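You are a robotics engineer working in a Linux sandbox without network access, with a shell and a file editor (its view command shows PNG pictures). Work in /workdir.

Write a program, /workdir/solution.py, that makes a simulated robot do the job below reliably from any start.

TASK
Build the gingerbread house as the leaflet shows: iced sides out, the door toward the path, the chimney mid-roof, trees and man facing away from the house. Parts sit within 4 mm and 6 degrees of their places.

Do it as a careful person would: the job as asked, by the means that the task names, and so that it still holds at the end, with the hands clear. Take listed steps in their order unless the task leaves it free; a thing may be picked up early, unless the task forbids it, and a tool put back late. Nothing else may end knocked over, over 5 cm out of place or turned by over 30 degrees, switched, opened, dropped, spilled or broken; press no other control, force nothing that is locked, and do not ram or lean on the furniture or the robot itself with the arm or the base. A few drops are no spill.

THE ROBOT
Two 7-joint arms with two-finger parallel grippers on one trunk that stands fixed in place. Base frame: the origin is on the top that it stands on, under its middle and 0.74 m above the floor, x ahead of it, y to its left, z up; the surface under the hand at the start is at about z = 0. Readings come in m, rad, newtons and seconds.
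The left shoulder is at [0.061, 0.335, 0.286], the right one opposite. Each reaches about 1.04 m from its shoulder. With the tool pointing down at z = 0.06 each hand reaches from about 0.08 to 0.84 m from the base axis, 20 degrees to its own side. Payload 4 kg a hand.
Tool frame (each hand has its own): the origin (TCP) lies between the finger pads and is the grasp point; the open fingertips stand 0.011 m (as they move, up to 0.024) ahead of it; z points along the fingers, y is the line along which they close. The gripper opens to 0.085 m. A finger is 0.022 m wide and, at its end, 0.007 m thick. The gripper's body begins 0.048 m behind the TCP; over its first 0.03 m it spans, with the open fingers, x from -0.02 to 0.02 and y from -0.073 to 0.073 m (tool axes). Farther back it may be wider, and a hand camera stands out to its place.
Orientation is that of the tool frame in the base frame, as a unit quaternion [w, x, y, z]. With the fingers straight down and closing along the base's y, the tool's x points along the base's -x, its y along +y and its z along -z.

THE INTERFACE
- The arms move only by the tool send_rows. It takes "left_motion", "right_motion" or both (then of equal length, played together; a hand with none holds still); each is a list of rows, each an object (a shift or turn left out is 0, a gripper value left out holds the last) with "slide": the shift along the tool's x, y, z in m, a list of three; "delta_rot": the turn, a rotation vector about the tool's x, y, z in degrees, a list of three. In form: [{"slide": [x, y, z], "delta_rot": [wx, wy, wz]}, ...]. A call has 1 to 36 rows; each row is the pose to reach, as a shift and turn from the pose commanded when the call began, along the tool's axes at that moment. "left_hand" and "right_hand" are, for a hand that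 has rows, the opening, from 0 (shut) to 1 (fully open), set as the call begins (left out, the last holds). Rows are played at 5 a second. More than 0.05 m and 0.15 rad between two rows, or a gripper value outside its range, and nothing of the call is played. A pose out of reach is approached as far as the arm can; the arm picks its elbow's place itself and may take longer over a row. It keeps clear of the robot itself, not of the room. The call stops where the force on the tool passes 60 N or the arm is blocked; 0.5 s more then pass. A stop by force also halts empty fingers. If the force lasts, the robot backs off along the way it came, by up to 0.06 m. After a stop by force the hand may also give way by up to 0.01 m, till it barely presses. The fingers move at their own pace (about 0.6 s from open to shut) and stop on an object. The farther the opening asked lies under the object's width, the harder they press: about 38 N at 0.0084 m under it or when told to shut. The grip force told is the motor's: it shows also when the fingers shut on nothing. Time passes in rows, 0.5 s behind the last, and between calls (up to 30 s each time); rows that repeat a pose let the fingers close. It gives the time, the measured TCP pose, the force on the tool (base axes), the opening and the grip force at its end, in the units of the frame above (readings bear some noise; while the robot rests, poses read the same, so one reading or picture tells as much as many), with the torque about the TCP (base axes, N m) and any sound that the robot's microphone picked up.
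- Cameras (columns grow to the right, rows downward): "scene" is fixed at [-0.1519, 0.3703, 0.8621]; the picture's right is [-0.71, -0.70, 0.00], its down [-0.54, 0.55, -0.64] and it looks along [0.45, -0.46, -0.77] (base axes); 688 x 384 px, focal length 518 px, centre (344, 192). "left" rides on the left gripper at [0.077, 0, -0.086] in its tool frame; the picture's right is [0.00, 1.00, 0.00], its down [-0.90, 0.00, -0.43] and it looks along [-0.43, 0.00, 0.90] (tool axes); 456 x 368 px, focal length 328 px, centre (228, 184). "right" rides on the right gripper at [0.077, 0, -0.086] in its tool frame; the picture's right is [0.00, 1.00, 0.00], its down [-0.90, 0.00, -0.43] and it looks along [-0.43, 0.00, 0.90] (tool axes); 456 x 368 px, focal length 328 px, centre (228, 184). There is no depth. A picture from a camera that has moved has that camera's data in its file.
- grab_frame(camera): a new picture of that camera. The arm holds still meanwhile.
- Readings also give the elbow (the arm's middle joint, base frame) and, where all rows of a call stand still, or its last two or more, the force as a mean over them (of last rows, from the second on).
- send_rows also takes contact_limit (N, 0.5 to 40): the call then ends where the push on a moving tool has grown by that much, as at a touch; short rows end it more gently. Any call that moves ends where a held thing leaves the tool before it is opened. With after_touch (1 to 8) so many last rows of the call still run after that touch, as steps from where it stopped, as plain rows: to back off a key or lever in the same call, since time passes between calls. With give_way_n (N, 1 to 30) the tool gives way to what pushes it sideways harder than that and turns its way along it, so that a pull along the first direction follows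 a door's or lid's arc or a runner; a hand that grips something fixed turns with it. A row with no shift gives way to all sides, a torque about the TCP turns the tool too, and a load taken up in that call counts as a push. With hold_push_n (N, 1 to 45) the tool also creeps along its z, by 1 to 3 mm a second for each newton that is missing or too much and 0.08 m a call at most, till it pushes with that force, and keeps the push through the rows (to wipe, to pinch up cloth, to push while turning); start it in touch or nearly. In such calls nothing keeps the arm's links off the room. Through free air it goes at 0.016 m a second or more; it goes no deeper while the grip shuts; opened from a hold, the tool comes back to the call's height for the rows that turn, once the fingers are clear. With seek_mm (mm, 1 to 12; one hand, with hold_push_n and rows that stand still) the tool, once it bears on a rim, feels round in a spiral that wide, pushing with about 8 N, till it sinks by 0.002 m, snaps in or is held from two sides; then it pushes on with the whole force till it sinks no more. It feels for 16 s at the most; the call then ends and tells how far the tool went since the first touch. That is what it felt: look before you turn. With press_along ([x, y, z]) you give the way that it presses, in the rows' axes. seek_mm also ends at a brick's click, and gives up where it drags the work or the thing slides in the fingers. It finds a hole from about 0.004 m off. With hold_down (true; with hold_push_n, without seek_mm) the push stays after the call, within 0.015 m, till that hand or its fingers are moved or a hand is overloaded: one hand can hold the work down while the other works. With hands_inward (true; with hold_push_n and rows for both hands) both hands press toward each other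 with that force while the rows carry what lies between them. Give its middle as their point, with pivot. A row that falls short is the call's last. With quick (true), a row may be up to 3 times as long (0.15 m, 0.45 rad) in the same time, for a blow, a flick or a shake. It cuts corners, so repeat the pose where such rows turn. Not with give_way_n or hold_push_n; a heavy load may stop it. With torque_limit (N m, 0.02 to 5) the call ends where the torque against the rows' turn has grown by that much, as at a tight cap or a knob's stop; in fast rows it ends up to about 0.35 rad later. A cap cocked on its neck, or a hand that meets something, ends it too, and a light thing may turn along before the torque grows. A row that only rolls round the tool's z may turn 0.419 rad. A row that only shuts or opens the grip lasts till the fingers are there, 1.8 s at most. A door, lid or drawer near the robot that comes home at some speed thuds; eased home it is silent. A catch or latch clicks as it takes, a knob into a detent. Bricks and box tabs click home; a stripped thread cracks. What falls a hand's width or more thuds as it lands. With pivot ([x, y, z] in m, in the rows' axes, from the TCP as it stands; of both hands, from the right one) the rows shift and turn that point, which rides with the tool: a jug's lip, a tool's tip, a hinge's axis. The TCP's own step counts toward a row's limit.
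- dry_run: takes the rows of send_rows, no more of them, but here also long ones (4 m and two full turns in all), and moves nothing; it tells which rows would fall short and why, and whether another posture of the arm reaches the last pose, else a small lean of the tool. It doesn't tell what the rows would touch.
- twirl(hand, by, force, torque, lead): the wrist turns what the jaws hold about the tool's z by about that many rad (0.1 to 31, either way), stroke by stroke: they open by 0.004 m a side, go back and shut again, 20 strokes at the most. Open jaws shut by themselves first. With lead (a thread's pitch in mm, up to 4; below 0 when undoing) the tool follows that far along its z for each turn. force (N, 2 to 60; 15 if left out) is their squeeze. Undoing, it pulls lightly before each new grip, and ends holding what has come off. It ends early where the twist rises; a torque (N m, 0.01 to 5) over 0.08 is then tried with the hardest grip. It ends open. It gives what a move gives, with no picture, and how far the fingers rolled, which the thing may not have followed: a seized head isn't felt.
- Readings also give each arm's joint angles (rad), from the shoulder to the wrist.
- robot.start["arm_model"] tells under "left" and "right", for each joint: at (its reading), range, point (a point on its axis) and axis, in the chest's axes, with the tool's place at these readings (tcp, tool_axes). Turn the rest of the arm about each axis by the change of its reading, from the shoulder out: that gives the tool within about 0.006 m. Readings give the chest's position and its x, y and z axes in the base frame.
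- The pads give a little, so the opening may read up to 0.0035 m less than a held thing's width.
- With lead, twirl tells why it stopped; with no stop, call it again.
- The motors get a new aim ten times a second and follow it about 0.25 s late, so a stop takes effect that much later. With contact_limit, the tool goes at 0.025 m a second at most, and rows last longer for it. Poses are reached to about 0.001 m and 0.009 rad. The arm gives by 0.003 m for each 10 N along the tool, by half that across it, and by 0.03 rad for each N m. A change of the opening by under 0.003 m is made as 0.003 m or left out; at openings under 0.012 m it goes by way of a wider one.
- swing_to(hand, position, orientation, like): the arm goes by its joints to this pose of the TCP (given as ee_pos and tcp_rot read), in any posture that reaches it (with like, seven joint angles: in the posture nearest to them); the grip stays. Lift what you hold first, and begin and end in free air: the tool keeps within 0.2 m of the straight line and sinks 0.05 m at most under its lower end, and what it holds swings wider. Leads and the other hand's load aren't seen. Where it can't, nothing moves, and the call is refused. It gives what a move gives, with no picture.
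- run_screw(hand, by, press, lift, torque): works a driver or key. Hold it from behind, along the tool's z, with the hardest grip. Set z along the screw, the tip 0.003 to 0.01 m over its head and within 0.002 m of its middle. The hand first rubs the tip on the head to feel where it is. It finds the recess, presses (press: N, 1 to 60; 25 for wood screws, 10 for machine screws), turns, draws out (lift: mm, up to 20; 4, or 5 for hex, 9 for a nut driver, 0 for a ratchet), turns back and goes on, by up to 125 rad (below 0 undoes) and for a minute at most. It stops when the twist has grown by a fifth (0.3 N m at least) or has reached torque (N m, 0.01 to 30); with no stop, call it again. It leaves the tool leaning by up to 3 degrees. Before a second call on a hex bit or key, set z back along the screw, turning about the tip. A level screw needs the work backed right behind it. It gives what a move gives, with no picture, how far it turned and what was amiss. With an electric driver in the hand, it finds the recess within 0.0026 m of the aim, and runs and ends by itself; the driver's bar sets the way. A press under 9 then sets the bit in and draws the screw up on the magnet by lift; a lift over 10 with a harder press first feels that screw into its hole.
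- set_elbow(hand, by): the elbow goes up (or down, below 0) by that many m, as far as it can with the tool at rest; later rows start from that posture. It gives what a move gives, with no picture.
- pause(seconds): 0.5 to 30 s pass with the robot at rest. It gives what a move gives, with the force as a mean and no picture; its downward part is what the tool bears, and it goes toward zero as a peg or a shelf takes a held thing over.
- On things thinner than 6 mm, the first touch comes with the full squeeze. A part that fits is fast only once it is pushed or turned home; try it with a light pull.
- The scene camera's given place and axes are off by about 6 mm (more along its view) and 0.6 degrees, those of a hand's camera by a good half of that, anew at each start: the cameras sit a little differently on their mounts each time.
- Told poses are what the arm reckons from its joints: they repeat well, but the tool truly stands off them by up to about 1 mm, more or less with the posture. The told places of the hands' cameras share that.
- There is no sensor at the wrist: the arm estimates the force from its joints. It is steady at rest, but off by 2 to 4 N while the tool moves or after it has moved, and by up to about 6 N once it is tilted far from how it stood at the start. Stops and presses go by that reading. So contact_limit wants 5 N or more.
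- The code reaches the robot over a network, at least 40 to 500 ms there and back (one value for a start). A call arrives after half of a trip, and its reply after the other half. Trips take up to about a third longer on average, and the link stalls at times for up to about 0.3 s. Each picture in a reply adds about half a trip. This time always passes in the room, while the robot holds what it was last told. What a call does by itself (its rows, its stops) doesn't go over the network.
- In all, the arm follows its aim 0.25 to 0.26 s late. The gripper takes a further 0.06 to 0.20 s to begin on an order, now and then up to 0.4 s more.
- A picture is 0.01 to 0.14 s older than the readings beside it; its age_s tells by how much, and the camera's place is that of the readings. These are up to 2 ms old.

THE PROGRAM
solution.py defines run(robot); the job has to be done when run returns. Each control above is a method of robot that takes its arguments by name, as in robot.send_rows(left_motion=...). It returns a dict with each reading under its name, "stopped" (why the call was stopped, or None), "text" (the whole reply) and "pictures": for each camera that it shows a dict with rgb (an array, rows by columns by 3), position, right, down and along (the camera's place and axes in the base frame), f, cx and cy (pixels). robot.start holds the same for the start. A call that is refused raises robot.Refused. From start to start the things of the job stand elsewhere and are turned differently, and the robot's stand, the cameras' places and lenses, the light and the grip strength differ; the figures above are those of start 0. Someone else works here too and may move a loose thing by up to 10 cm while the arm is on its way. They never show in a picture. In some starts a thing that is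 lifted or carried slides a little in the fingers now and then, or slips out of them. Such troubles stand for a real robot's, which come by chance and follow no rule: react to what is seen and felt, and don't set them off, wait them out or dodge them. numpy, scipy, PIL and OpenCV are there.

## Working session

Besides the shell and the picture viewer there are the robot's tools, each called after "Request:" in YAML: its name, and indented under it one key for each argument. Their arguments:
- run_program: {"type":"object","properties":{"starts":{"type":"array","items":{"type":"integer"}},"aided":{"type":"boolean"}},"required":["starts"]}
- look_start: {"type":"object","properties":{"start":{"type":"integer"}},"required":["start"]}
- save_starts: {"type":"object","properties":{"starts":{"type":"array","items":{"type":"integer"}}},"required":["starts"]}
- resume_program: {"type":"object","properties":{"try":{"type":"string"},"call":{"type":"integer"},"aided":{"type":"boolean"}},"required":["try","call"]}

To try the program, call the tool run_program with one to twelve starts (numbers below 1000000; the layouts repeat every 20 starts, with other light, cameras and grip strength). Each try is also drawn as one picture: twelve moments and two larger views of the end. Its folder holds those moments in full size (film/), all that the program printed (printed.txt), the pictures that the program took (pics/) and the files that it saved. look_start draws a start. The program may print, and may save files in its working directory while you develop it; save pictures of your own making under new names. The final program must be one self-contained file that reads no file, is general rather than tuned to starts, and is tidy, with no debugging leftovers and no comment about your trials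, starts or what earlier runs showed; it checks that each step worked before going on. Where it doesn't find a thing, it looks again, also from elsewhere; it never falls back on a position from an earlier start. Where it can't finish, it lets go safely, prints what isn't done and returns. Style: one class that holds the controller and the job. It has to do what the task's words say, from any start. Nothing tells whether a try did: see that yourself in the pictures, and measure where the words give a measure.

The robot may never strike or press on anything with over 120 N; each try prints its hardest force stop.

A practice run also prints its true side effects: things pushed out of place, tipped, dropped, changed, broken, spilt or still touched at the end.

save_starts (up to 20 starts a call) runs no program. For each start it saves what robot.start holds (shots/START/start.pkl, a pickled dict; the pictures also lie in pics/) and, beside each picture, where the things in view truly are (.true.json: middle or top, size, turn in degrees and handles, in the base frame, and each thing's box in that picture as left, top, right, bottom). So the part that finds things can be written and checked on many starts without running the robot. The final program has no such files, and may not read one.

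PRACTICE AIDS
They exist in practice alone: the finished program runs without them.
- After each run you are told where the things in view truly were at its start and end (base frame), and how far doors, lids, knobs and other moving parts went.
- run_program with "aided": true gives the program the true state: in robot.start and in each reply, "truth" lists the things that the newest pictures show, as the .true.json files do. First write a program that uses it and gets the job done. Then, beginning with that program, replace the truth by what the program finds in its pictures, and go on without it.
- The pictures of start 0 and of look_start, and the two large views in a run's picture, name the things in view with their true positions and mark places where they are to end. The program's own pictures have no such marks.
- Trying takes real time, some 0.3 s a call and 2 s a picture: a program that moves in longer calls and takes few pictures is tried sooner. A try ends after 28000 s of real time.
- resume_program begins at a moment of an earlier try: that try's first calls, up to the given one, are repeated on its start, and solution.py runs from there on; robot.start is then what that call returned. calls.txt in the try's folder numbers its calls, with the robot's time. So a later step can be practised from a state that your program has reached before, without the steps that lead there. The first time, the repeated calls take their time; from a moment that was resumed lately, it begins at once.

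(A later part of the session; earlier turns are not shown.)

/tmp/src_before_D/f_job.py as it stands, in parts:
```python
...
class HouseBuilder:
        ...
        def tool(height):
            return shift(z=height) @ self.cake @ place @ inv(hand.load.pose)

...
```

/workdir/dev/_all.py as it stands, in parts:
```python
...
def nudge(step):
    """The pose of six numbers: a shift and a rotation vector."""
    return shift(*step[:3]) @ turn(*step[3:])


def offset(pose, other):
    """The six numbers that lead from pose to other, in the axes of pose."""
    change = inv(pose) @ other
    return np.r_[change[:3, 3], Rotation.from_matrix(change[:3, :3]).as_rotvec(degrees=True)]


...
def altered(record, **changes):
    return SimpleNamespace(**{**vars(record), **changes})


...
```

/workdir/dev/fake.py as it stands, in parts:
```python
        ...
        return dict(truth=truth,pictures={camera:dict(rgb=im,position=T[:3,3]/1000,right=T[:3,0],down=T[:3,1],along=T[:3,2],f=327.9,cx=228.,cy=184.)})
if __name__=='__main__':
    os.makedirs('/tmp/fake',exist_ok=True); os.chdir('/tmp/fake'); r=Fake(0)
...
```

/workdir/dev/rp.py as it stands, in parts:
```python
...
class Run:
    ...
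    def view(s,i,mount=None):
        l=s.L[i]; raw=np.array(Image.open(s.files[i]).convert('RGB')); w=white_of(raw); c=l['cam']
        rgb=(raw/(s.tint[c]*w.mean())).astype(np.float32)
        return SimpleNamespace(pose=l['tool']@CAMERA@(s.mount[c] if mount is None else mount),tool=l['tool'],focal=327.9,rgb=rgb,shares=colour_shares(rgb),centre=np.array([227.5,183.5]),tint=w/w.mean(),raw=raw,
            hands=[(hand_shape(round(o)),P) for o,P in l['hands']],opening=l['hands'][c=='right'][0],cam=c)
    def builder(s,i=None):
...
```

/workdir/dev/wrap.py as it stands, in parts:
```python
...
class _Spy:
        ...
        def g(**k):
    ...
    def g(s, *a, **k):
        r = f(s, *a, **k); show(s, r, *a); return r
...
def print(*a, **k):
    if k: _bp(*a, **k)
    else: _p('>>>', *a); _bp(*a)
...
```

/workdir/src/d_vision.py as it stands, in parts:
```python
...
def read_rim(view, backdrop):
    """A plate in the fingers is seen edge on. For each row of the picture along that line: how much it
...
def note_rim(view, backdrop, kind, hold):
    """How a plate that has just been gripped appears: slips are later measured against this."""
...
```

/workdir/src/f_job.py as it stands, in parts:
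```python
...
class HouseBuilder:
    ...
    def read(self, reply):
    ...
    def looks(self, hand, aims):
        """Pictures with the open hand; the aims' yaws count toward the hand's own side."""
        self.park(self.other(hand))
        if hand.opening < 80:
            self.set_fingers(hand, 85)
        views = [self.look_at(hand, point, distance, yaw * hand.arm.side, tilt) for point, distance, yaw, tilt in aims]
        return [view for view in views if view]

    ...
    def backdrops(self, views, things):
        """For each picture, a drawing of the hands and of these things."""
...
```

```bash
cd /workdir; for r in 160 165 167 171; do echo == $r; grep -E -A0 'INDUCED|SHOWN|>>>|miss (seat|check)' runs/045_start$r/log.txt | cut -c1-170; done
```

```text
== 160
[ 120.5 c44 cpu70] INDUCED SLIP wall [ 0.  12.8 11.2]
--
[ 153.9 c57 cpu72] SHOWN L17 wall [-0.4 11.4 11. ] sup 0.93 in 25 s ERR [-1.1  0.4  0.5] yaw 172.3/172.0 tilt 46
--
[ 172.0 c65 cpu74]    miss seat 0.45 [ 1.3  0.3  0.7 -0.4 -0.8 -0.2]
--
[ 188.9 c72 cpu75]    miss check 0.22 [ 0.2  0.2  0.7  0.1 -0.2 -0.2]
--
[ 212.8 c84 cpu75] INDUCED SLIP wall [-0.  23.9  4.1]
--
[ 240.2 c96 cpu77] SHOWN L27 wall [-0.5 23.4  4. ] sup 0.94 in 19 s ERR [-0.5  0.5  1.3] yaw 177.1/177.0 tilt 45
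--
[ 252.1 c103 cpu79]    miss seat 0.29 [-0.  -0.4  0.8  0.5 -0.1  0.3]
--
[ 260.9 c108 cpu79]    miss check 0.17 [ 0.4 -0.2  0.3 -0.1  0.1  0.4]
--
[ 286.0 c120 cpu81] INDUCED SLIP door gable [ 0.1 18.5  7.7]
--
[ 314.9 c133 cpu82] SHOWN L37 door gable [ 0.3 19.2  7.6] sup 0.94 in 22 s ERR [-0.5  0.1 -0.4] yaw 5.3/5.0 tilt 45
--
[ 334.1 c142 cpu85]    miss seat 0.28 [-0.4  0.1  0.8  0.2 -0.1  0.3]
--
[ 343.2 c147 cpu85]    miss check 0.35 [-1.   0.4 -0.4  0.2 -0.   0.2]
--
[ 364.5 c159 cpu87] INDUCED SLIP window gable [-0.  27.7 -9.6]
--
[ 388.9 c170 cpu88] SHOWN L46 window gable [ 0.3 28.2 -9.4] sup 0.92 in 22 s ERR [-0.1 -0.8  0. ] yaw -6.9/-7.0 tilt 45
--
[ 408.2 c179 cpu90]    miss seat 0.35 [-0.1 -1.2  0.  -0.5 -0.  -0.2]
--
[ 417.5 c184 cpu90]    miss check 0.34 [-0.1 -0.9 -0.7 -0.  -0.1 -0.1]
--
[ 465.2 c204 cpu95]    miss seat 0.29 [-0.2 -0.4  0.9 -0.  -0.3 -0.6]
--
[ 474.3 c209 cpu96]    miss check 0.25 [ 0.2 -0.7  0.4 -0.2  0.7 -0.2]
--
[ 506.6 c224 cpu97] >>> Looking again: the roof slipped out of the left hand.
--
[ 615.0 c275 cpu107]    miss seat 0.36 [-0.7 -0.2  0.9 -0.2 -0.2  0.3]
--
[ 624.0 c280 cpu108]    miss check 0.20 [-0.6  0.  -0.1 -0.4  0.2 -0.2]
--
[ 666.2 c301 cpu110]    miss seat 0.32 [ -0.8   0.7  -0.   -0.3  -0.3 179.9]
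--
[ 675.0 c306 cpu111]    miss check 0.22 [ -0.2   0.7   0.2   0.   -0.5 180. ]
--
[ 702.4 c317 cpu118] INDUCED SLIP tree [  5.6  21.2 -10.2]
--
[ 733.0 c330 cpu119] SHOWN L91 tree [ 6.5 25.8 -5.6] sup 0.84 in 23 s ERR [-1.6  0.2  0.2] yaw 173.3/174.0 tilt 45
--
[ 747.9 c338 cpu121]    miss seat 0.24 [-0.4  0.4  0.5 -0.1 -0.1 -0.2]
--
[ 758.8 c344 cpu122]    miss check 0.36 [ 0.8 -0.2  0.8  0.5 -0.2  0.6]
--
[ 792.8 c359 cpu123] INDUCED SLIP tree [ 0.1 18.  -0. ]
--
[ 818.4 c370 cpu124] SHOWN L100 tree [ 0.7 18.  -0.3] sup 0.93 in 23 s ERR [ 0.1 -0.1 -1.3] yaw -0.3/0.0 tilt 45
--
[ 833.5 c378 cpu125]    miss seat 0.51 [ 1.6  0.5  0.  -0.4 -0.2  0.3]
--
[ 844.4 c384 cpu126]    miss check 0.14 [-0.3 -0.   0.3  0.1  0.   0.3]
--
[ 866.5 c395 cpu129] INDUCED SLIP man [ 0.  12.3 -0. ]
--
[ 891.2 c406 cpu130] SHOWN L109 man [ 1.4 11.9 -0.4] sup 0.98 in 22 s ERR [ 0.1 -0.3 -0.6] yaw -0.3/0.0 tilt 45
--
[ 906.3 c414 cpu132]    miss seat 0.86 [-1.4 -0.3 -0.1 -0.6  4.2  0.2]
--
[ 910.5 c417 cpu133]    miss seat 0.58 [ 1.7  0.9 -0.   0.3 -0.1  0.2]
--
[ 919.7 c422 cpu134]    miss check 0.47 [ 0.7  0.8 -1.1  0.  -0.2  0.5]
--
[ 946.2 c432 cpu135] >>> The gingerbread house is built.
== 165
[ 128.3 c48 cpu69] INDUCED SLIP wall [-5.  18.5 -0. ]
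--
[ 154.0 c59 cpu70] SHOWN L16 wall [-0.5 23.3  4.8] sup 0.95 in 23 s ERR [-0.9 -0.4 -0.5] yaw 172.6/172.0 tilt 46
--
[ 173.5 c68 cpu72]    miss seat 0.19 [-0.4  0.4  0.3  0.3  0.1 -0.3]
--
[ 182.5 c73 cpu72]    miss check 0.20 [-0.   0.3  0.6  0.5  0.  -0.4]
--
[ 212.7 c87 cpu73] INDUCED SLIP wall [-0.1 15.8  0. ]
--
[ 237.5 c98 cpu74] SHOWN L25 wall [-1.2 19.   0. ] sup 0.89 in 22 s ERR [-2.1  0.4  1. ] yaw -179.7/-180.0 tilt 45
--
[ 249.2 c105 cpu76]    miss seat 0.35 [-0.7 -0.6  0.7 -0.3 -1.  -0.4]
--
[ 258.2 c110 cpu77]    miss check 0.26 [-0.8 -0.  -0.2  0.2 -0.1 -0.3]
--
[ 286.6 c123 cpu78] INDUCED SLIP door gable [ 0.  14.9  0. ]
--
[ 311.6 c134 cpu79] SHOWN L34 door gable [ 2.3 15.4  0.5] sup 0.99 in 22 s ERR [-0.8 -0.4 -0.5] yaw -179.2/-179.0 tilt 45
--
[ 331.3 c143 cpu82]    miss seat 0.37 [ 1.1 -0.5  0.  -0.2 -0.  -0. ]
--
[ 350.6 c151 cpu82]    miss check 0.30 [ 0.4 -0.8  0.4  0.1  0.1 -0. ]
--
[ 371.3 c162 cpu84] INDUCED SLIP window gable [ 0.  12.3 -8.6]
--
[ 406.0 c176 cpu85] SHOWN L44 window gable [ 1.6 16.  -8.4] sup 0.93 in 22 s ERR [-0.   0.1 -0.6] yaw -5.9/-6.0 tilt 45
--
[ 425.4 c185 cpu87]    miss seat 0.42 [ 0.5 -0.6  1.2 -0.  -0.1  0.2]
--
[ 434.6 c190 cpu88]    miss check 0.13 [ 0.2 -0.4  0.1  0.1 -0.2  0. ]
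--
[ 480.5 c212 cpu93]    miss seat 0.46 [ 0.6 -0.6  1.3 -0.2  0.2  0.1]
--
[ 489.9 c217 cpu93]    miss check 0.43 [ 0.7 -1.2 -0.2 -0.2 -0.6 -0.2]
--
[ 536.0 c239 cpu96]    miss seat 0.23 [ 0.1 -0.7  0.4 -0.2  0.   0.7]
--
[ 545.2 c244 cpu96]    miss check 0.34 [ 0.1 -1.   0.5 -0.7 -0.4  0.9]
--
[ 575.3 c261 cpu99]    miss seat 0.07 [ -0.1  -0.2  -0.    0.   -0.5 179.8]
--
[ 584.0 c266 cpu100]    miss check 0.12 [   0.     0.3    0.2   -0.6    0.4 -179.6]
--
[ 614.1 c278 cpu106] INDUCED SLIP tree [ 5.5 20.7  0. ]
--
[ 639.3 c289 cpu107] SHOWN L74 tree [ 4.  19.5 -0.2] sup 0.88 in 22 s ERR [-2.2  0.   0.3] yaw 169.5/169.0 tilt 47
--
[ 654.7 c297 cpu108]    miss seat 0.17 [-0.2  0.5 -0.   0.4  0.  -0.5]
--
[ 665.8 c303 cpu109]    miss check 0.30 [ 0.8  0.4  0.5  0.4 -0.  -0.1]
--
[ 700.3 c318 cpu111] INDUCED SLIP tree [-0.1 12.4  8.4]
--
[ 715.5 c330 cpu114]    miss seat 3.28 [ 0.7 -0.3 10.8 -0.1 -0.1  0.1]
--
[ 719.1 c333 cpu114]    miss seat 3.01 [ 0.1  0.2  9.9  0.2  0.3 -0.4]
--
[ 722.8 c336 cpu115]    miss seat 0.45 [ 1.4  0.4 -0.  -0.1 -0.1  0.2]
--
[ 733.4 c342 cpu115] >>> Looking again: the tree is not in its place.
--
[ 843.0 c385 cpu138] INDUCED SLIP tree [-6.2 10.9  7.8]
--
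[ 846.3 c388 cpu140] >>> Looking again: the tree cannot be handed over.
--
[ 967.2 c440 cpu154] INDUCED SLIP tree [ 6.  10.6 -0.1]
--
[ 992.5 c451 cpu155] SHOWN L122 tree [ 7.6 10.3  1.7] sup 0.89 in 22 s ERR [-0.8 -0.7  0.9] yaw 92.6/92.0 tilt 91
--
[ 992.5 c451 cpu155] >>> Looking again: the tree cannot be handed over.
--
[1103.5 c497 cpu171] INDUCED SLIP tree [ -6.1  11.5 -11.1]
--
[1106.8 c500 cpu173] >>> Looking again: the tree cannot be handed over.
--
[1111.2 c501 cpu173] >>> Looking again: the right hand did not get where it was sent.
--
[1112.6 c502 cpu173] >>> Looking again: the right hand did not get where it was sent.
--
[1132.2 c509 cpu173] >>> Not in place: tree, man.
== 167
[ 118.0 c44 cpu68] INDUCED SLIP wall [ -0.1  12.2 -14. ]
--
[ 142.6 c55 cpu70] SHOWN L16 wall [  1.5  10.1 -13.8] sup 0.97 in 22 s ERR [ 1.3 -0.2  0.9] yaw -169.8/-170.0 tilt 46
--
[ 158.2 c63 cpu72]    miss seat 1.26 [-0.1 -0.4  4.1 -0.1  3.2  0.1]
--
[ 163.0 c66 cpu72]    miss seat 0.20 [ 0.6 -0.1  0.  -0.3 -0.1  0. ]
--
[ 171.6 c71 cpu73]    miss check 0.23 [ 0.6 -0.3  0.4  0.   0.2  0.1]
--
[ 193.0 c82 cpu74] INDUCED SLIP wall [-0.1 19.  11.8]
--
[ 217.9 c93 cpu76] SHOWN L26 wall [ 0.7 17.8 12. ] sup 0.91 in 22 s ERR [2.1 0.4 1. ] yaw 171.4/172.0 tilt 46
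--
[ 232.4 c101 cpu77]    miss seat 0.39 [ 1.   0.3  0.8 -0.2 -1.8  0.2]
--
[ 243.5 c107 cpu78]    miss check 0.20 [-0.1 -0.2  0.7  0.3 -0.   0.1]
--
[ 272.0 c121 cpu79] INDUCED SLIP door gable [ 0.  24.5  6.1]
--
[ 297.3 c132 cpu80] SHOWN L35 door gable [ 0.1 22.5  6.1] sup 0.96 in 22 s ERR [ 1.7 -0.2  0.5] yaw 4.5/5.0 tilt 45
--
[ 313.9 c140 cpu82]    miss seat 0.17 [ 0.4 -0.4 -0.  -0.1  0.1 -0.3]
--
[ 323.2 c145 cpu83]    miss check 0.09 [-0.1  0.1 -0.1  0.3 -0.1 -0.3]
--
[ 342.4 c157 cpu84] INDUCED SLIP window gable [-0.  15.6  9.1]
--
[ 366.8 c168 cpu85] SHOWN L44 window gable [ 0.1 19.6  7.9] sup 0.91 in 22 s ERR [1.  0.1 1.3] yaw 5.7/6.0 tilt 45
--
[ 401.7 c179 cpu87] SHOWN L46 window gable [-0.6  4.7 -6. ] sup 0.92 in 25 s ERR [ 1.6 -0.5  0.5] yaw 1.2/1.0 tilt 44
--
[ 424.6 c188 cpu89]    miss seat 0.23 [-0.6  0.2  0.5 -0.5  0.  -0.1]
--
[ 441.0 c195 cpu90]    miss check 0.14 [-0.2 -0.4 -0.1  0.2  0.1 -0.2]
--
[ 520.9 c220 cpu156]    miss seat 0.31 [-0.  -0.3  1.   0.  -0.1 -0.4]
--
[ 530.0 c225 cpu157]    miss check 0.16 [-0.3 -0.3  0.3 -0.6  0.2  0.1]
--
[ 560.3 c242 cpu159]    miss seat 0.56 [-0.3  0.1  1.8  0.1 -0.1 -0.2]
--
[ 569.6 c247 cpu160]    miss check 0.35 [ 0.  -1.1  0.2  0.2  0.2  0.6]
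--
[ 600.9 c265 cpu162]    miss seat 0.21 [  0.7   0.2  -0.   -0.   -0.1 180. ]
--
[ 609.5 c270 cpu163]    miss check 0.11 [ -0.1   0.3   0.    0.   -0.9 179.9]
--
[ 634.3 c281 cpu169] INDUCED SLIP tree [ 6.  24.3 -9.2]
--
[ 668.5 c294 cpu170] SHOWN L78 tree [ 7.1 22.1 -8.6] sup 0.87 in 26 s ERR [ 1.4 -0.6  0.2] yaw 175.4/176.0 tilt 45
--
[ 703.2 c305 cpu171] SHOWN L80 tree [-0.9  2.2 -3.6] sup 0.84 in 25 s ERR [ 0.4 -0.6  1.1] yaw 178.5/-180.0 tilt 45
--
[ 720.8 c313 cpu173]    miss seat 0.23 [ 0.4  0.7  0.  -0.6 -0.2  0.6]
--
[ 737.2 c320 cpu173]    miss check 0.29 [ 0.5 -0.5  0.7  0.5 -0.1  0.9]
--
[ 771.4 c335 cpu175] INDUCED SLIP tree [-0.  15.6  2.1]
--
[ 796.6 c346 cpu176] SHOWN L89 tree [ 1.1 13.2  2.3] sup 0.87 in 22 s ERR [ 2.1 -0.2  0.9] yaw 1.4/2.0 tilt 45
--
[ 808.2 c353 cpu177]    miss seat 0.47 [0.2 0.2 1.5 0.4 0.  0.2]
--
[ 817.0 c358 cpu178]    miss check 0.28 [-0.9  0.2 -0.2  0.2 -0.4  0.2]
--
[ 837.1 c369 cpu180] INDUCED SLIP man [ 4.4 16.5  5.9]
--
[ 861.8 c380 cpu181] SHOWN L98 man [ 5.7 14.6  7.1] sup 0.96 in 22 s ERR [ 1.5  0.3 -0. ] yaw 16.0/16.0 tilt 49
--
[ 874.1 c387 cpu184]    miss seat 0.24 [ 0.7 -0.4 -0.   0.  -0.2 -0.4]
--
[ 883.4 c392 cpu184]    miss check 0.43 [-0.9 -0.2 -1.1 -0.   0.   0.2]
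--
[ 909.5 c403 cpu186] >>> The gingerbread house is built.
== 171
[ 110.5 c43 cpu70] INDUCED SLIP wall [-5.5 20.5 -0. ]
--
[ 133.8 c54 cpu72] SHOWN L16 wall [-4.8 18.6  0.3] sup 0.93 in 21 s ERR [0.9 0.1 0.5] yaw -169.5/-169.0 tilt 47
--
[ 166.5 c65 cpu73] SHOWN L18 wall [-1.1  2.7 -0.2] sup 0.92 in 23 s ERR [1.1 0.5 0.2] yaw -169.4/-169.0 tilt 47
--
[ 183.2 c73 cpu75]    miss seat 0.19 [ 0.2  0.4  0.  -1.   0.   0.1]
--
[ 198.8 c80 cpu76]    miss check 0.17 [ 0.  -0.   0.6  0.3  0.   0.2]
--
[ 221.5 c92 cpu77] INDUCED SLIP wall [-0.  13.4  0. ]
--
[ 244.9 c103 cpu78] SHOWN L27 wall [-0.5 25.7  0.3] sup 0.93 in 21 s ERR [0.6 0.1 0.9] yaw -179.9/-180.0 tilt 45
--
[ 255.9 c110 cpu80]    miss seat 0.42 [ 0.  -0.8  1.1  0.4 -1.2 -0.6]
--
[ 264.0 c115 cpu80]    miss check 0.14 [ 0.2  0.4  0.1  0.  -0.1 -0.6]
--
[ 281.1 c126 cpu82] INDUCED SLIP door gable [ 0.1 22.3  0. ]
--
[ 304.2 c137 cpu83] SHOWN L36 door gable [-0.4 21.5  0.5] sup 0.95 in 20 s ERR [1.3 0.6 0.6] yaw 179.8/-180.0 tilt 45
--
[ 330.6 c148 cpu84] SHOWN L38 door gable [-0.3 -0.3 -0.1] sup 0.95 in 20 s ERR [1.1 0.6 0.4] yaw 179.9/-180.0 tilt 45
--
[ 356.9 c159 cpu85] SHOWN L40 door gable [ 0.9 -0.7 -0.2] sup 0.95 in 20 s ERR [0.9 0.6 0.8] yaw 179.5/180.0 tilt 45
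--
[ 374.7 c168 cpu88]    miss seat 0.41 [ 0.7  0.6  1.  -0.1 -0.  -0. ]
--
[ 384.7 c174 cpu88]    miss check 0.30 [0.9 0.3 0.2 0.3 0.  0. ]
--
[ 414.3 c189 cpu90] INDUCED SLIP window gable [-0.  23.3 -0. ]
--
[ 437.9 c200 cpu91] SHOWN L49 window gable [-0.2 22.3  0.1] sup 0.97 in 21 s ERR [ 0.7 -0.9  1.3] yaw -179.9/-180.0 tilt 45
--
[ 454.5 c208 cpu93]    miss seat 0.28 [0.2 0.2 0.9 0.  0.  0.1]
--
[ 462.6 c213 cpu94]    miss check 0.14 [-0.1  0.  -0.5  0.  -0.   0.2]
--
[ 504.7 c234 cpu99]    miss seat 0.56 [ 0.5 -0.2  1.7 -0.1  0.3  0.3]
--
[ 513.0 c239 cpu100]    miss check 0.17 [ 0.1 -0.5 -0.2  0.  -0.3 -0. ]
--
[ 591.8 c262 cpu147]    miss seat 0.27 [-0.4 -0.3  0.8 -0.3  0.  -0.3]
--
[ 599.9 c267 cpu148]    miss check 0.15 [-0.4  0.2  0.  -0.7 -0.1  0.1]
--
[ 632.0 c286 cpu150]    miss seat 0.32 [   0.     1.    -0.    -0.8    0.3 -179.7]
--
[ 639.7 c291 cpu151]    miss check 0.29 [  -0.1    1.    -0.1    0.2   -0.1 -179.9]
--
[ 673.0 c304 cpu161] INDUCED SLIP tree [  6.1  22.6 -15. ]
--
[ 696.1 c315 cpu162] SHOWN L79 tree [  7.2  34.1 -15.1] sup 0.92 in 20 s ERR [ 0.6 -0.1  0.6] yaw 179.8/-179.0 tilt 45
--
[ 709.9 c323 cpu163]    miss seat 0.30 [-0.3 -0.8  0.5 -0.9 -0.3 -0. ]
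--
[ 719.9 c329 cpu164]    miss check 0.33 [ 0.6 -0.8  0.4  0.1 -0.3  0.1]
--
[ 753.6 c344 cpu167] INDUCED SLIP tree [-0.1 12.5 14.1]
--
[ 765.6 c354 cpu169]    miss seat 3.78 [ 3.6  0.  11.9 -0.1 -9.1 -0.1]
--
[ 788.6 c363 cpu170] SHOWN L91 tree [ 1.4 10.1 12. ] sup 0.83 in 21 s ERR [1.8 0.6 1.1] yaw 8.3/10.0 tilt 47
--
[ 802.1 c371 cpu171]    miss seat 0.65 [ 1.2  0.3  1.8 -0.1 -0.1  0.1]
--
[ 811.9 c377 cpu172]    miss check 0.11 [-0.3 -0.2  0.1 -0.3  0.2  0.4]
--
[ 833.6 c390 cpu175] INDUCED SLIP man [-0.1 12.6  0. ]
--
[ 863.5 c405 cpu178] SHOWN L103 man [-0.4 11.2 -0. ] sup 0.97 in 21 s ERR [0.5 0.2 0.4] yaw -0.1/0.0 tilt 45
--
[ 877.6 c413 cpu180]    miss seat 0.21 [-0.6  0.3 -0.  -0.1  0.2  0.1]
--
[ 886.1 c418 cpu181]    miss check 0.07 [-0.1  0.1  0.1  0.   0.  -0.4]
--
[ 913.1 c429 cpu182] >>> The gingerbread house is built.
```

```bash
cd /workdir && grep -E 'held|SHOWN|INDUCED|STOP|>>>|PLAN' runs/045_start171/log.txt | awk -F'[][ ]+' '($2>270&&$2<380)||($2>750&&$2<810)||($2>100&&$2<185)' | cut -c1-200; echo; grep -E 'held|SHOWN|INDUCED|STOP|>>>|PLAN|part tree|close|TEXT|PUT' runs/045_start165/log.txt | awk -F'[][ ]+' '($2>690)' | cut -c1-260; echo; grep -E 'held|SHOWN|INDUCED|STOP|>>>' runs/045_start167/log.txt | awk -F'[][ ]+' '($2>340&&$2<425)||($2>630&&$2<725)' | cut -c1-200
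```

```text
[ 110.5 c43 cpu70] INDUCED SLIP wall [-5.5 20.5 -0. ]
[ 113.1 c46 cpu71]    held L15 wall [-4.1  0.2 17.6  0.2 -0.1  0.2] [-4.5 17.   0. ] sup 0.78 0.65 w 5.6 ERR [0.8 0.5 2.8] yaw -88.8/-89.0 tilt 0
[ 133.8 c54 cpu72] SHOWN L16 wall [-4.8 18.6  0.3] sup 0.93 in 21 s ERR [0.9 0.1 0.5] yaw -169.5/-169.0 tilt 47
[ 143.5 c57 cpu72]    held L17 wall [-8.5  0.1 34.2  0.1  0.2  0.2] [-4. 15.  0.] sup 0.88 0.83 w 5.6 ERR [  0.3  -0.  -12.3] yaw 0.6/1.0 tilt 0
[ 166.5 c65 cpu73] SHOWN L18 wall [-1.1  2.7 -0.2] sup 0.92 in 23 s ERR [1.1 0.5 0.2] yaw -169.4/-169.0 tilt 47
[ 176.2 c68 cpu74]    held L19 wall [-5.7 -0.  21.9 -0.2  0.  -0.1] [0. 0. 0.] sup 0.86 0.93 w 5.6 ERR [ 0.8 -0.1  0.8] yaw 1.2/1.0 tilt 0
[ 178.5 c70 cpu74]    held L20 wall [-5.7 -0.1 21.9 -0.2  0.  -0.1] [0. 0. 0.] sup 0.83 0.93 w 5.6 ERR [0.5 0.3 0.4] yaw 1.2/1.0 tilt 0
[ 183.2 c72 cpu74]    STOP stopped in row 11 (right hand): the force on the tool changed by as much as was asked; the commanded pose now  [[1.7, -0.5, 1.1]]
[ 183.2 c73 cpu75]    held L21 wall [-8.2 -0.1 29.9  0.5  0.   0.1] [-2.5  8.   0. ] sup 0.85 0.88 w 5.6 ERR [ 0.4  0.2 -8.2] yaw 1.2/1.0 tilt 1
[ 281.1 c126 cpu82] INDUCED SLIP door gable [ 0.1 22.3  0. ]
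[ 283.8 c129 cpu82]    held L35 door gable [ 0.6  0.  23.5 -0.1  0.2 -0.1] [ 0. 23.  0.] sup 0.80 0.62 w 5.6 ERR [ 0.8  0.5 -1.5] yaw -88.8/-89.0 tilt 0
[ 304.2 c137 cpu83] SHOWN L36 door gable [-0.4 21.5  0.5] sup 0.95 in 20 s ERR [1.3 0.6 0.6] yaw 179.8/-180.0 tilt 45
[ 310.6 c140 cpu84]    held L37 door gable [-0.3  0.5 35.  -0.1  0.6 -0. ] [-0.5 13.   0. ] sup 0.93 0.97 w 5.6 ERR [  0.9   0.  -13.2] yaw -88.8/-89.0 tilt 1
[ 330.6 c148 cpu84] SHOWN L38 door gable [-0.3 -0.3 -0.1] sup 0.95 in 20 s ERR [1.1 0.6 0.4] yaw 179.9/-180.0 tilt 45
[ 336.9 c151 cpu85]    held L39 door gable [-0.7  0.5 34.7 -0.1  0.5  0. ] [-0.5 13.   0. ] sup 0.93 0.96 w 5.6 ERR [  0.7  -0.4 -13. ] yaw -88.9/-89.0 tilt 0
[ 356.9 c159 cpu85] SHOWN L40 door gable [ 0.9 -0.7 -0.2] sup 0.95 in 20 s ERR [0.9 0.6 0.8] yaw 179.5/180.0 tilt 45
[ 363.1 c162 cpu86]    held L41 door gable [ 0.7 -0.1 21.  -0.3  0.3 -0. ] [0. 0. 0.] sup 0.92 0.97 w 5.6 ERR [1.  0.2 0.9] yaw -88.9/-89.0 tilt 0
[ 365.7 c164 cpu87]    held L42 door gable [ 0.7 -0.1 21.  -0.3  0.3 -0. ] [0. 0. 0.] sup 0.91 0.91 w 5.6 ERR [0.5 0.8 0.5] yaw -88.9/-89.0 tilt 0
[ 374.7 c167 cpu87]    STOP stopped in row 8 (right hand): the force on the tool changed by as much as was asked; the commanded pose now l [[0.6, 0.1, 1.6]]
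[ 374.7 c168 cpu88]    held L43 door gable [ 0.7 -0.1 21.  -0.   0.3 -0. ] [0. 0. 0.] sup 0.95 0.95 w 5.6 ERR [0.9 0.4 0.8] yaw -88.9/-89.0 tilt 0
[ 753.6 c344 cpu167] INDUCED SLIP tree [-0.1 12.5 14.1]
[ 756.2 c347 cpu167]    held L87 tree [ 1.7  0.1  5.9 -0.1  0.1  0.1] [1.5 6.  0. ] sup 0.73 0.76 w 5.6 ERR [ 0.3 -0.6  5. ] yaw -89.5/-89.0 tilt 0
[ 760.1 c349 cpu168]    held L88 tree [1.7 0.2 5.9 0.1 0.1 0. ] [1.5 6.  0. ] sup 0.75 0.75 w 5.6 ERR [0.9 0.1 5.1] yaw -89.0/-89.0 tilt 14
[ 762.5 c351 cpu168]    held L89 tree [ 1.7  0.2  5.9 -0.2  0.1  0.1] [1.5 6.  0. ] sup 0.76 0.76 w 5.6 ERR [0.1 0.7 5.9] yaw -89.1/-89.0 tilt 14
[ 765.6 c353 cpu169]    STOP stopped in row 3 (left hand): the force on the tool changed by as much as was asked; the commanded pose now li [[0.2, 1.0, 1.3]]
[ 765.6 c354 cpu169]    held L90 tree [ 1.8  0.2  6.  -0.2  9.1  0.1] [3.5 6.  9. ] sup 0.88 0.72 w 5.6 ERR [ 0.8 -3.2  5.6] yaw -89.6/-89.0 tilt 14
[ 788.6 c363 cpu170] SHOWN L91 tree [ 1.4 10.1 12. ] sup 0.83 in 21 s ERR [1.8 0.6 1.1] yaw 8.3/10.0 tilt 47
[ 795.6 c366 cpu170]    held L92 tree [-0.9  0.3 10.2 -0.3 12.1  0.2] [0. 0. 0.] sup 0.96 0.96 w 5.6 ERR [ 0.3 -1.8  1.3] yaw -89.7/-89.0 tilt 2
[ 797.9 c368 cpu171]    held L93 tree [-0.9  0.3 10.2 -0.4 12.1  0.2] [0. 0. 0.] sup 0.94 0.94 w 5.6 ERR [ 0.3 -1.9  1.3] yaw -89.2/-89.0 tilt 2
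[ 802.1 c370 cpu171]    STOP stopped in row 9 (left hand): the force on the tool changed by as much as was asked; the commanded pose now li [[2.0, 0.7, -0.7]]
[ 802.1 c371 cpu171]    held L94 tree [-0.9  0.2 10.2 -0.2 12.1  0.2] [0. 0. 0.] sup 0.89 0.89 w 5.6 ERR [ 0.9 -2.5  1.4] yaw -89.1/-89.0 tilt 1

[ 700.3 c318 cpu111] INDUCED SLIP tree [-0.1 12.4  8.4]
[ 703.2 c321 cpu111]    held L82 tree [ 0.3  0.1  0.6 -0.1 -0.2  0.1] [0. 0. 0.] sup 0.78 0.86 w 5.7 ERR [-1.4  0.3 11.8] yaw -91.5/-91.0 tilt 0
[ 707.4 c323 cpu112]    held L83 tree [ 0.3  0.1  0.6 -0.1 -0.2  0.1] [0. 0. 0.] sup 0.72 0.79 w 5.7 ERR [-2.  1. 11.] yaw -90.9/-91.0 tilt 8
[ 710.0 c325 cpu113]    held L84 tree [ 7.3  0.3 -1.4 -0.  -0.2  0.2] [ 7. -2.  0.] sup 0.82 0.66 w 5.7 ERR [-2.1 -5.7 12.8] yaw -91.5/-91.0 tilt 9
[ 712.2 c327 cpu113]    held L85 tree [ 7.3  0.3 -1.4  0.  -0.2  0.2] [ 7. -2.  0.] sup 0.73 0.73 w 5.7 ERR [-1.9 -3.9 11. ] yaw -91.5/-91.0 tilt 20
[ 715.5 c329 cpu113]    STOP stopped in row 2 (left hand): the force on the tool changed by as much as was asked; the commanded pose now li [[-1.0, 0.0, 1.4]]
[ 715.5 c330 cpu114]    held L86 tree [ 7.3  0.2 -1.4 -0.1 -0.2  0.2] [ 7. -2.  0.] sup 0.71 0.71 w 5.7 ERR [-2.  -4.6  7.5] yaw -91.0/-91.0 tilt 23
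[ 719.1 c332 cpu114]    STOP stopped in row 4 (left hand): the force on the tool changed by as much as was asked; the commanded pose now li [[-0.8, 0.3, 0.4]]
[ 719.1 c333 cpu114]    held L87 tree [ 7.3  0.3 -1.4 -0.1 -0.2  0.2] [ 7. -2.  0.] sup 0.80 0.80 w 5.7 ERR [-1.5 -5.   7.6] yaw -91.5/-91.0 tilt 23
[ 722.8 c335 cpu114]    STOP stopped in row 4 (left hand): the force on the tool changed by as much as was asked; the commanded pose now li [[0.5, 1.8, 1.0]]
[ 722.8 c336 cpu115]    held L88 tree [ 7.3  0.2 15.6 -0.  -0.2  0.1] [ 7. 15.  0.] sup 0.82 0.81 w 5.7 ERR [ -1.3  -5.4 -10. ] yaw -90.9/-91.0 tilt 23
[ 733.4 c342 cpu115] >>> Looking again: the tree is not in its place.
[ 795.5 c372 cpu128]   part tree [274.8  77.5  21.6   0.1  -0.1 -91.2] ERR [-1.2 -0.5 -0.7] yaw -91.2/-91.0 tilt 0
[ 795.5 c372 cpu128]   part tree [272.4 -77.7  32.6 -47.4 -46.6 -81.8] ERR [-0.1 -0.4 -1.2] yaw -91.1/-91.0 tilt 60
[ 795.5 c372 cpu138] PLAN tree [272.4 -77.7  32.6 -47.4 -46.6 -81.8] left grasp [ 23.5   0.   32.7  -0.  -90.   -0. ] w 5.8 cost 18.69 two 
[ 831.1 c379 cpu138]    close tree [271.3 -77.1  32.9 -46.7 -47.  -82.6] ERR [-1.3  0.2 -0.7] yaw -93.0/-91.0 tilt 60
[ 843.0 c385 cpu138] INDUCED SLIP tree [-6.2 10.9  7.8]
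[ 846.3 c388 cpu139]    held L105 tree [-4.3 -0.   7.5  0.   0.2 -0. ] [-4.5  7.   0. ] sup 0.59 0.61 w 5.7 ERR [-2.  -0.9  1.8] yaw -94.2/-94.0 tilt 62
[ 846.3 c388 cpu140] >>> Looking again: the tree cannot be handed over.
[ 846.3 c388 cpu140] PUT BACK left
[ 857.3 c391 cpu140]    STOP stopped in row 11 (left hand): the force on the tool changed by as much as was asked; the commanded pose now l [[-0.1, -0.1, 0.6]]
[ 926.5 c424 cpu144]   part tree [275.   77.5  21.5   0.   -0.3 -90.8] ERR [-1.1 -0.4 -0.9] yaw -90.8/-91.0 tilt 0
[ 926.5 c424 cpu144]   part tree [271.9 -77.8  33.1 -47.5 -46.7 -81.7] ERR [-0.6 -0.4 -0.7] yaw -91.0/-91.0 tilt 61
[ 926.5 c424 cpu153] PLAN tree [271.9 -77.8  33.1 -47.5 -46.7 -81.7] left grasp [  23.5    0.    32.7  127.3    0.  -127.3] w 5.8 cost 18.77 two 
[ 954.1 c432 cpu153]    close tree [270.2 -77.4  34.3 -47.4 -47.1 -83.7] ERR [-1.9 -0.1  0.5] yaw -94.7/-91.0 tilt 61
[ 955.7 c434 cpu153]    close tree [270.5 -77.7  34.6 -47.2 -47.3 -83. ] ERR [-1.9 -0.3  0.7] yaw -93.8/-91.0 tilt 61
[ 967.2 c440 cpu154] INDUCED SLIP tree [ 6.  10.6 -0.1]
[ 970.5 c443 cpu154]    held L121 tree [ 5.3  0.1 10.9 -0.1 -0.2  0.1] [ 5.5 11.   0. ] sup 0.85 0.76 w 5.7 ERR [-2.  -0.2  0.8] yaw -94.1/-94.0 tilt 61
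[ 992.5 c451 cpu155] SHOWN L122 tree [ 7.6 10.3  1.7] sup 0.89 in 22 s ERR [-0.8 -0.7  0.9] yaw 92.6/92.0 tilt 91
[ 992.5 c451 cpu155] >>> Looking again: the tree cannot be handed over.
[ 992.5 c451 cpu155] PUT BACK left
[1008.6 c455 cpu155]    STOP stopped in row 11 (left hand): the force on the tool changed by as much as was asked; the commanded pose now l [[-0.4, -0.5, 2.7]]
[1070.1 c486 cpu159]   part tree [274.7  77.6  21.3  -0.2   0.1 -91.4] ERR [-1.2 -0.4 -1. ] yaw -91.4/-91.0 tilt 0
[1070.1 c486 cpu159]   part tree [272.5 -77.7  33.3 -48.7 -48.4 -80.8] ERR [-0.2 -0.8 -0.5] yaw -90.9/-91.0 tilt 63
[1070.1 c486 cpu171] PLAN tree [272.5 -77.7  33.3 -48.7 -48.4 -80.8] right grasp [ 23.5   0.   32.7  -0.  -90.   -0. ] w 5.8 cost 21.56 two 
[1091.8 c491 cpu171]    close tree [272.8 -77.5  33.4 -48.6 -48.4 -81. ] ERR [ 0.2 -0.6 -0.4] yaw -91.3/-91.0 tilt 63
[1101.7 c496 cpu171]    TEXT ['right hand out of reach, approached as far as the arm can: row 4 (row 4: joint 4 at its end (1 is at the shoulder); short by 0.004 m and 0.052 rad)']
[1103.5 c497 cpu171] INDUCED SLIP tree [ -6.1  11.5 -11.1]
[1106.8 c500 cpu172]    held L137 tree [-2.9 -0.2  3.7  0.1 -0.1 -0.3] [-2.5  4.   0. ] sup 0.93 0.72 w 6.1 ERR [ 0.2 -0.5  5.3] yaw -90.5/-87.0 tilt 63
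[1106.8 c500 cpu173] >>> Looking again: the tree cannot be handed over.
[1106.8 c500 cpu173] PUT BACK right
[1111.2 c501 cpu173]    TEXT ['right hand out of reach, approached as far as the arm can: row 7 (row 7: joint 4 at its end (1 is at the shoulder); short by 0.005 m and 0.052 rad)']
[1111.2 c501 cpu173] >>> Looking again: the right hand did not get where it was sent.
[1111.2 c501 cpu173] PUT BACK right
[1112.6 c502 cpu173]    TEXT ['right hand out of reach, approached as far as the arm can: row 1 (row 1: joint 4 at its end (1 is at the shoulder); short by 0.01 m and 0.07 rad)']
[1112.6 c502 cpu173] >>> Looking again: the right hand did not get where it was sent.
[1112.6 c502 cpu173] PUT BACK right
[1122.7 c505 cpu173]    STOP stopped in row 10 (right hand): the force on the tool changed by as much as was asked; the commanded pose now  [[1.0, 0.2, -0.9]]
[1132.2 c509 cpu173] >>> Not in place: tree, man.

[ 342.4 c157 cpu84] INDUCED SLIP window gable [-0.  15.6  9.1]
[ 345.3 c160 cpu85]    held L43 window gable [ 2.8  0.1 17.8 -0.   0.   0.1] [ 2.5 18.   0. ] sup 0.75 0.62 w 5.9 ERR [ 2.2  0.6 -2.6] yaw -89.6/-89.0 tilt 0
[ 366.8 c168 cpu85] SHOWN L44 window gable [ 0.1 19.6  7.9] sup 0.91 in 22 s ERR [1.  0.1 1.3] yaw 5.7/6.0 tilt 45
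[ 376.9 c171 cpu86]    held L45 window gable [-3.2  0.2 33.5  0.   7.9 -0.3] [-2. 14.  0.] sup 0.65 0.63 w 5.9 ERR [-0.3 -0.3 -8.6] yaw 174.4/174.0 tilt 6
[ 401.7 c179 cpu87] SHOWN L46 window gable [-0.6  4.7 -6. ] sup 0.92 in 25 s ERR [ 1.6 -0.5  0.5] yaw 1.2/1.0 tilt 44
[ 411.7 c182 cpu87]    held L47 window gable [-2.5 -0.  24.   0.1  1.9 -0.2] [0. 0. 0.] sup 0.75 0.75 w 5.9 ERR [ 1.5 -0.2  1.1] yaw 174.1/174.0 tilt 1
[ 414.8 c184 cpu88]    held L48 window gable [-2.5  0.  24.   0.1  1.9 -0.2] [0. 0. 0.] sup 0.74 0.74 w 5.9 ERR [ 1.9 -0.1  1.7] yaw 173.6/174.0 tilt 0
[ 424.6 c187 cpu88]    STOP stopped in row 10 (left hand): the force on the tool changed by as much as was asked; the commanded pose now l [[0.4, -1.0, -0.3]]
[ 424.6 c188 cpu89]    held L49 window gable [-2.5  0.2 24.  -0.3  1.9 -0.3] [0. 0. 0.] sup 0.83 0.96 w 5.9 ERR [ 2.1 -0.8 -0.7] yaw 173.7/174.0 tilt 1
[ 634.3 c281 cpu169] INDUCED SLIP tree [ 6.  24.3 -9.2]
[ 637.2 c284 cpu169]    held L76 tree [-0.1 -0.2  2.6  0.2 -0.3 -0.1] [0. 3. 0.] sup 0.73 0.72 w 5.9 ERR [ 0.9 -4.6 19.9] yaw -88.5/-89.0 tilt 0
[ 642.7 c286 cpu169]    held L77 tree [ 4.4 -0.2 19.6  0.  -0.3 -0.1] [ 4.5 20.   0. ] sup 0.88 0.80 w 5.9 ERR [ 2.6 -0.2  3.4] yaw -6.3/-6.0 tilt 10
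[ 668.5 c294 cpu170] SHOWN L78 tree [ 7.1 22.1 -8.6] sup 0.87 in 26 s ERR [ 1.4 -0.6  0.2] yaw 175.4/176.0 tilt 45
[ 678.3 c297 cpu170]    held L79 tree [ 3.3 -0.2 34.8  0.1 -8.9 -0.1] [-5.5 13.   0. ] sup 0.95 0.80 w 5.9 ERR [ 5.7 -0.5 -8.3] yaw -6.4/-6.0 tilt 6
[ 703.2 c305 cpu171] SHOWN L80 tree [-0.9  2.2 -3.6] sup 0.84 in 25 s ERR [ 0.4 -0.6  1.1] yaw 178.5/-180.0 tilt 45
[ 713.0 c308 cpu171]    held L81 tree [  7.3  -0.1  28.5  -0.1 -12.5   0. ] [0. 4. 0.] sup 0.95 0.94 w 5.9 ERR [ 2.2  0.3 -2.6] yaw -6.1/-6.0 tilt 2
[ 715.4 c310 cpu172]    held L82 tree [  7.3  -0.   28.5  -0.1 -12.5   0. ] [0. 4. 0.] sup 0.87 0.87 w 5.9 ERR [ 1.7  0.1 -2.7] yaw -6.1/-6.0 tilt 2
[ 720.8 c312 cpu172]    STOP stopped in row 13 (right hand): the force on the tool changed by as much as was asked; the commanded pose now  [[1.4, 1.7, 0.1]]
[ 720.8 c313 cpu173]    held L83 tree [  7.3  -0.4  28.5   0.4 -12.5  -0.2] [0. 4. 0.] sup 0.88 0.88 w 5.9 ERR [ 3.7 -0.4 -4.1] yaw -5.4/-6.0 tilt 1
```

View /workdir/runs/045_start165/film.png

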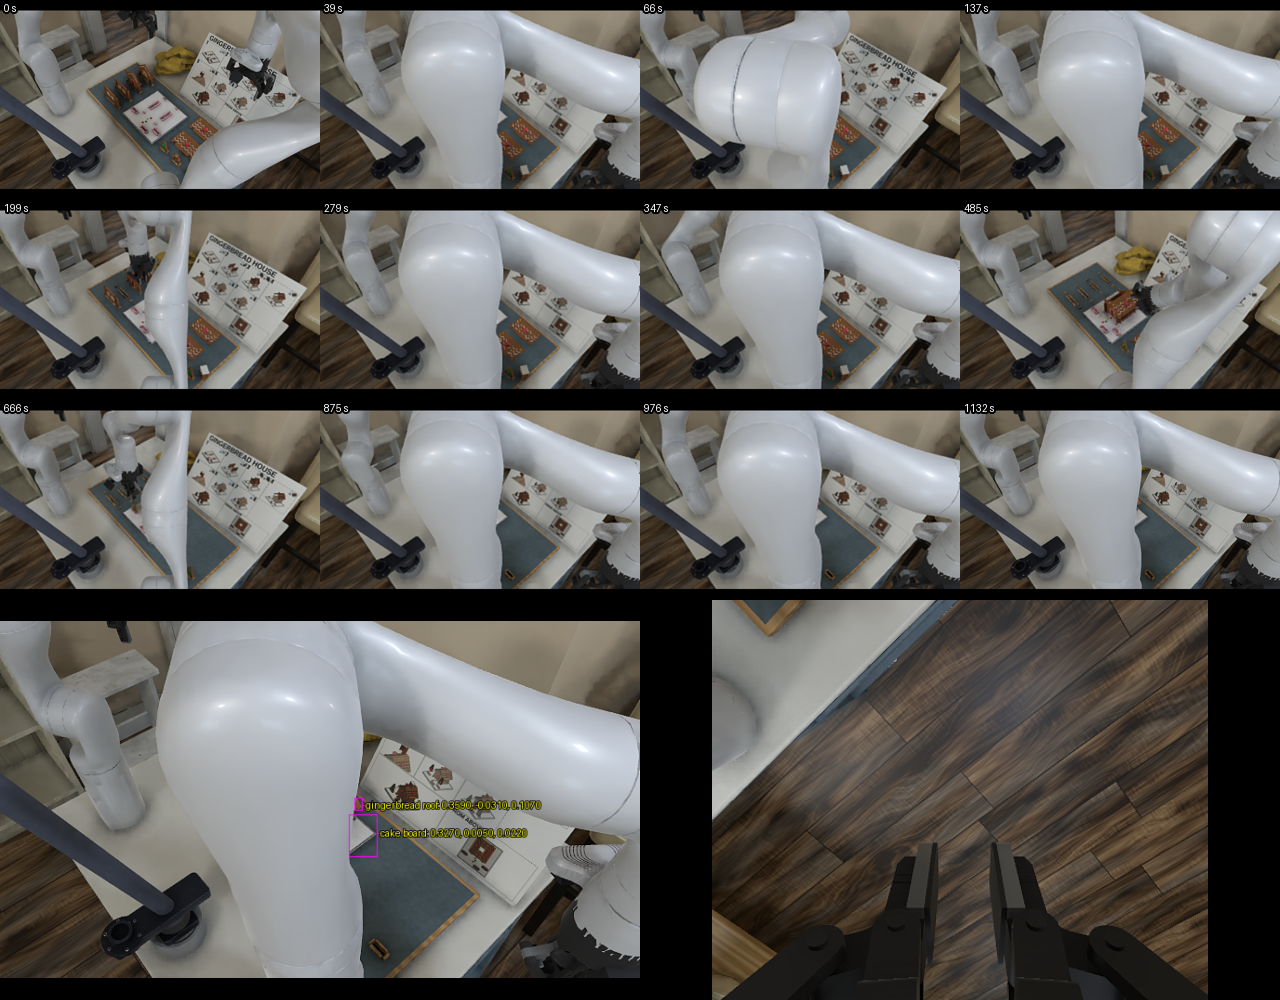

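```bash
cd /workdir && nproc && ls dev | tr '\n' ' ' && cat dev/lib.py && cat > t11.py <<'E'
from dev.rp import *
import re,sys
from multiprocessing import Pool
np.set_printoptions(precision=1,suppress=True,linewidth=200)
def cases(name):
    """every face-held load of a run up to its first press or show: view, backdrop, noted rim, truth"""
    R=Run(name); out=[]; cur=None
    log=open(R.d+'/log.txt').read()
    for i,l in enumerate(R.L):
        if l['by'] in('grip',) and l['load']:
            v=R.view(i); g=SimpleNamespace(**l['grasp']); 
            things=l['things']; k=l['load']
            j=min((j for j,(kk,P) in enumerate(things) if kk==k),key=lambda j:norm(things[j][1][:3,3]-v.tool[:3,3]))
            P=things[j][1]; hold=nudge(offset(v.tool,P@g.pose)*(1,0,1,0,1,0))@inv(g.pose)
            b=R.builder(); bd=b.backdrops([v],things[:j]+things[j+1:])[0]
            cur=dict(name=name,kind=k,noted=note_rim(v,bd,k,hold),hold=hold,j=j,grasp=g,first=(v,bd),looks=[],cam=l['cam']); out.append(cur)
        elif cur and l['load']==cur['kind'] and l['cam']==cur['cam'] and l['by'] in('pick','line_up'):
            v=R.view(i); things=l['things']; j=min((j for j,(kk,P) in enumerate(things) if kk==cur['kind']),key=lambda j:norm(things[j][1][:3,3]-v.tool[:3,3]))
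            bd=b.backdrops([v],things[:j]+things[j+1:])[0]
            m=re.search(r'held L%d .*'%i,log)
            cur['looks'].append(dict(i=i,view=altered(v,raw=None,shares=None,rgb=np.zeros((368,0)),hands=None),rim=read_rim(v,bd),line=m.group(0) if m else ''))
        else: cur=None
    for c in out: c.pop('first')
    return out
if __name__=='__main__':
    names=[f.split('/')[1] for f in sorted(glob.glob('runs/0*/looks.pkl')) if f.split('/')[1][:3] in('030','031','032','045','036','041')]
    def safe(n):
        try: return cases(n)
        except Exception as e: print(n,repr(e)); return []
    with Pool(4) as p: res=p.map(safe,names)
    res=[c for r in res for c in r]; print(len(res),sum(len(c['looks']) for c in res)); pickle.dump(res,open('dev/rims.pkl','wb'))
E
time ./py t11.py
```

```text
2
_all.py anom.py ba.py base.py cal0.pkl calib0.py calib1.py col.py crop_at.py ed.py ex1.py ex10.py ex11.py ex12.py ex13.py ex14.py ex15.py ex16.py ex17.py ex18.py ex19.py ex2.py ex20.py ex21.py ex22.py ex3.py ex4.py ex5.py ex6.py ex7.py ex8.py ex9.py exres.py fake.py gs.py kin.py lib.py meas.py mkres.py mont.py near.py raw.py rect.py rp.py s247.pkl s247b.pkl sh.py show.py slipstat.py solution_v043.py t1.py t10.py t11.py t12.py t13.py t14.py t15.py t16.py t17.py t18.py t19.py t2.py t20.py t21.py t22.py t23.py t24.py t25.py t26.py t27.py t28.py t29.py t3.py t30.py t31.py t32.py t33.py t34.py t35.py t37.py t38.py t39.py t4.py t5.py t6.py t7.py t8.py t9.py t_bulge.py t_fl.py t_gap.py t_gut.py t_gut2.py t_gut3.py t_merit.py t_merit2.py t_reach.py t_rng.py tail.py why.py wrap.py xlib.py import glob,pickle,time,sys
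exec(''.join(open(f).read() for f in sorted(glob.glob('/workdir/src/*.py'))))
from dev.mont import mont
CAMT=frame(np.array([[0,1,0],[-0.9028,0,-0.4301],[-0.4301,0,0.9028]]).T,(76.8,0,-86.1))
PAL=np.array([(30,80,150),(240,240,240),(30,30,220),(40,170,40),(30,210,230),(190,150,240),(110,170,200),(110,90,60),(0,0,0),(128,0,128)],np.uint8)
def load(d): return pickle.load(open(f'/workdir/runs/{d}/shots.pkl','rb'))
def told(pic): return frame(Rotation.from_matrix(np.c_[pic['right'],pic['down'],pic['along']]).as_matrix(),np.array(pic['position'])*1000)
def tpose(t):
    n=t['name'].replace('gingerbread ',''); c=np.array(t['centre'])*1000; R=turn(z=t['yaw'])
    if n=='cake board': return 'cake',shift(c[0],c[1],22)@R
    if n=='parts board': return 'board',shift(c[0],c[1],12)@R@turn(z=90)
    if t.get('tilt',1) : return n,None
    if n=='roof': return n,shift(c[0],c[1],t['foot_top_z'][0]*1000+3)@R@shift(0,-36,0)@turn(x=-90)
    return n,shift(c[0],c[1],t['foot_top_z'][0]*1000)@R
KINDS=['wall','door gable','window gable','roof','chimney','tree','man','cake']
RUNS=['010_start%d'%i for i in (22,24,25,26,27,28,29,30)]+['009_start1','009_start3','006_start0']
def save(ims,cols=4,sc=1,lab=None): cv2.imwrite('/workdir/view/a.png',mont(ims,cols,sc,lab))
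def mkview(s,mount=np.eye(4),white=None):
    p=s['pic']; w=white_of(p['rgb']) if white is None else white
    rgb=(p['rgb']/w).astype(np.float32); T=told(p)
    return SimpleNamespace(pose=T@mount,told=T,tool=T@inv(CAMT),focal=p['f'],centre=np.array([p['cx']-.5,p['cy']-.5]),rgb=rgb,shares=colour_shares(rgb),opening=s.get('w',0.085)*1000,raw=p['rgb'])
def backdrop(v,things):
    d=draw(blank(v.rgb.shape[:2]),v,hand_shape(round(v.opening)),v.tool)
    for sh,P in things: draw(d,v,sh,P)
    return d
def overlay(v,bd,shape,pose,sc=2,im=None):
    if im is None: im=cv2.resize((255*(v.raw[...,::-1]/255)**.8).astype(np.uint8),None,fx=sc,fy=sc,interpolation=cv2.INTER_CUBIC)
    m=match_edges(v,bd,shape,pose,2)
    if m is None: return im
    r,_=edge_misses(v,m,pose); px=project(v,moved(inv(v.pose)@pose,m.points))
    for p,g,e,a in zip(px,m.good,r,m.alike):
        cv2.circle(im,tuple(np.rint(((p+.5)*sc-.5)*8).astype(int)),6,((255,255,0) if a else (0,255,0)) if g>0 and abs(e)<1.5 else ((255,0,255) if a else (0,0,255)),-1,shift=3)
    return im
def truths(S):
    things={}
    for s in S:
        for t in s['truth'] or []:
            if 'yaw' in t:
                n,P=tpose(t)
                if n in KINDS+['board'] and P is not None: things[n,tuple(t['centre'])]=P
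    return [(n,P) for (n,_),P in things.items()]
np.set_printoptions(precision=2,suppress=True,linewidth=200)

def mkground(B,C):
    def ground(p):
        b=np.abs(moved(inv(B),p)); c=np.abs(moved(inv(C),p))
        return np.where((c[...,0]<99)&(c[...,1]<99),22,np.where((b[...,0]<149)&(b[...,1]<329),12,0))
    return ground
315 859
real	1m22.931s
user	2m37.357s
sys	0m2.884s
```

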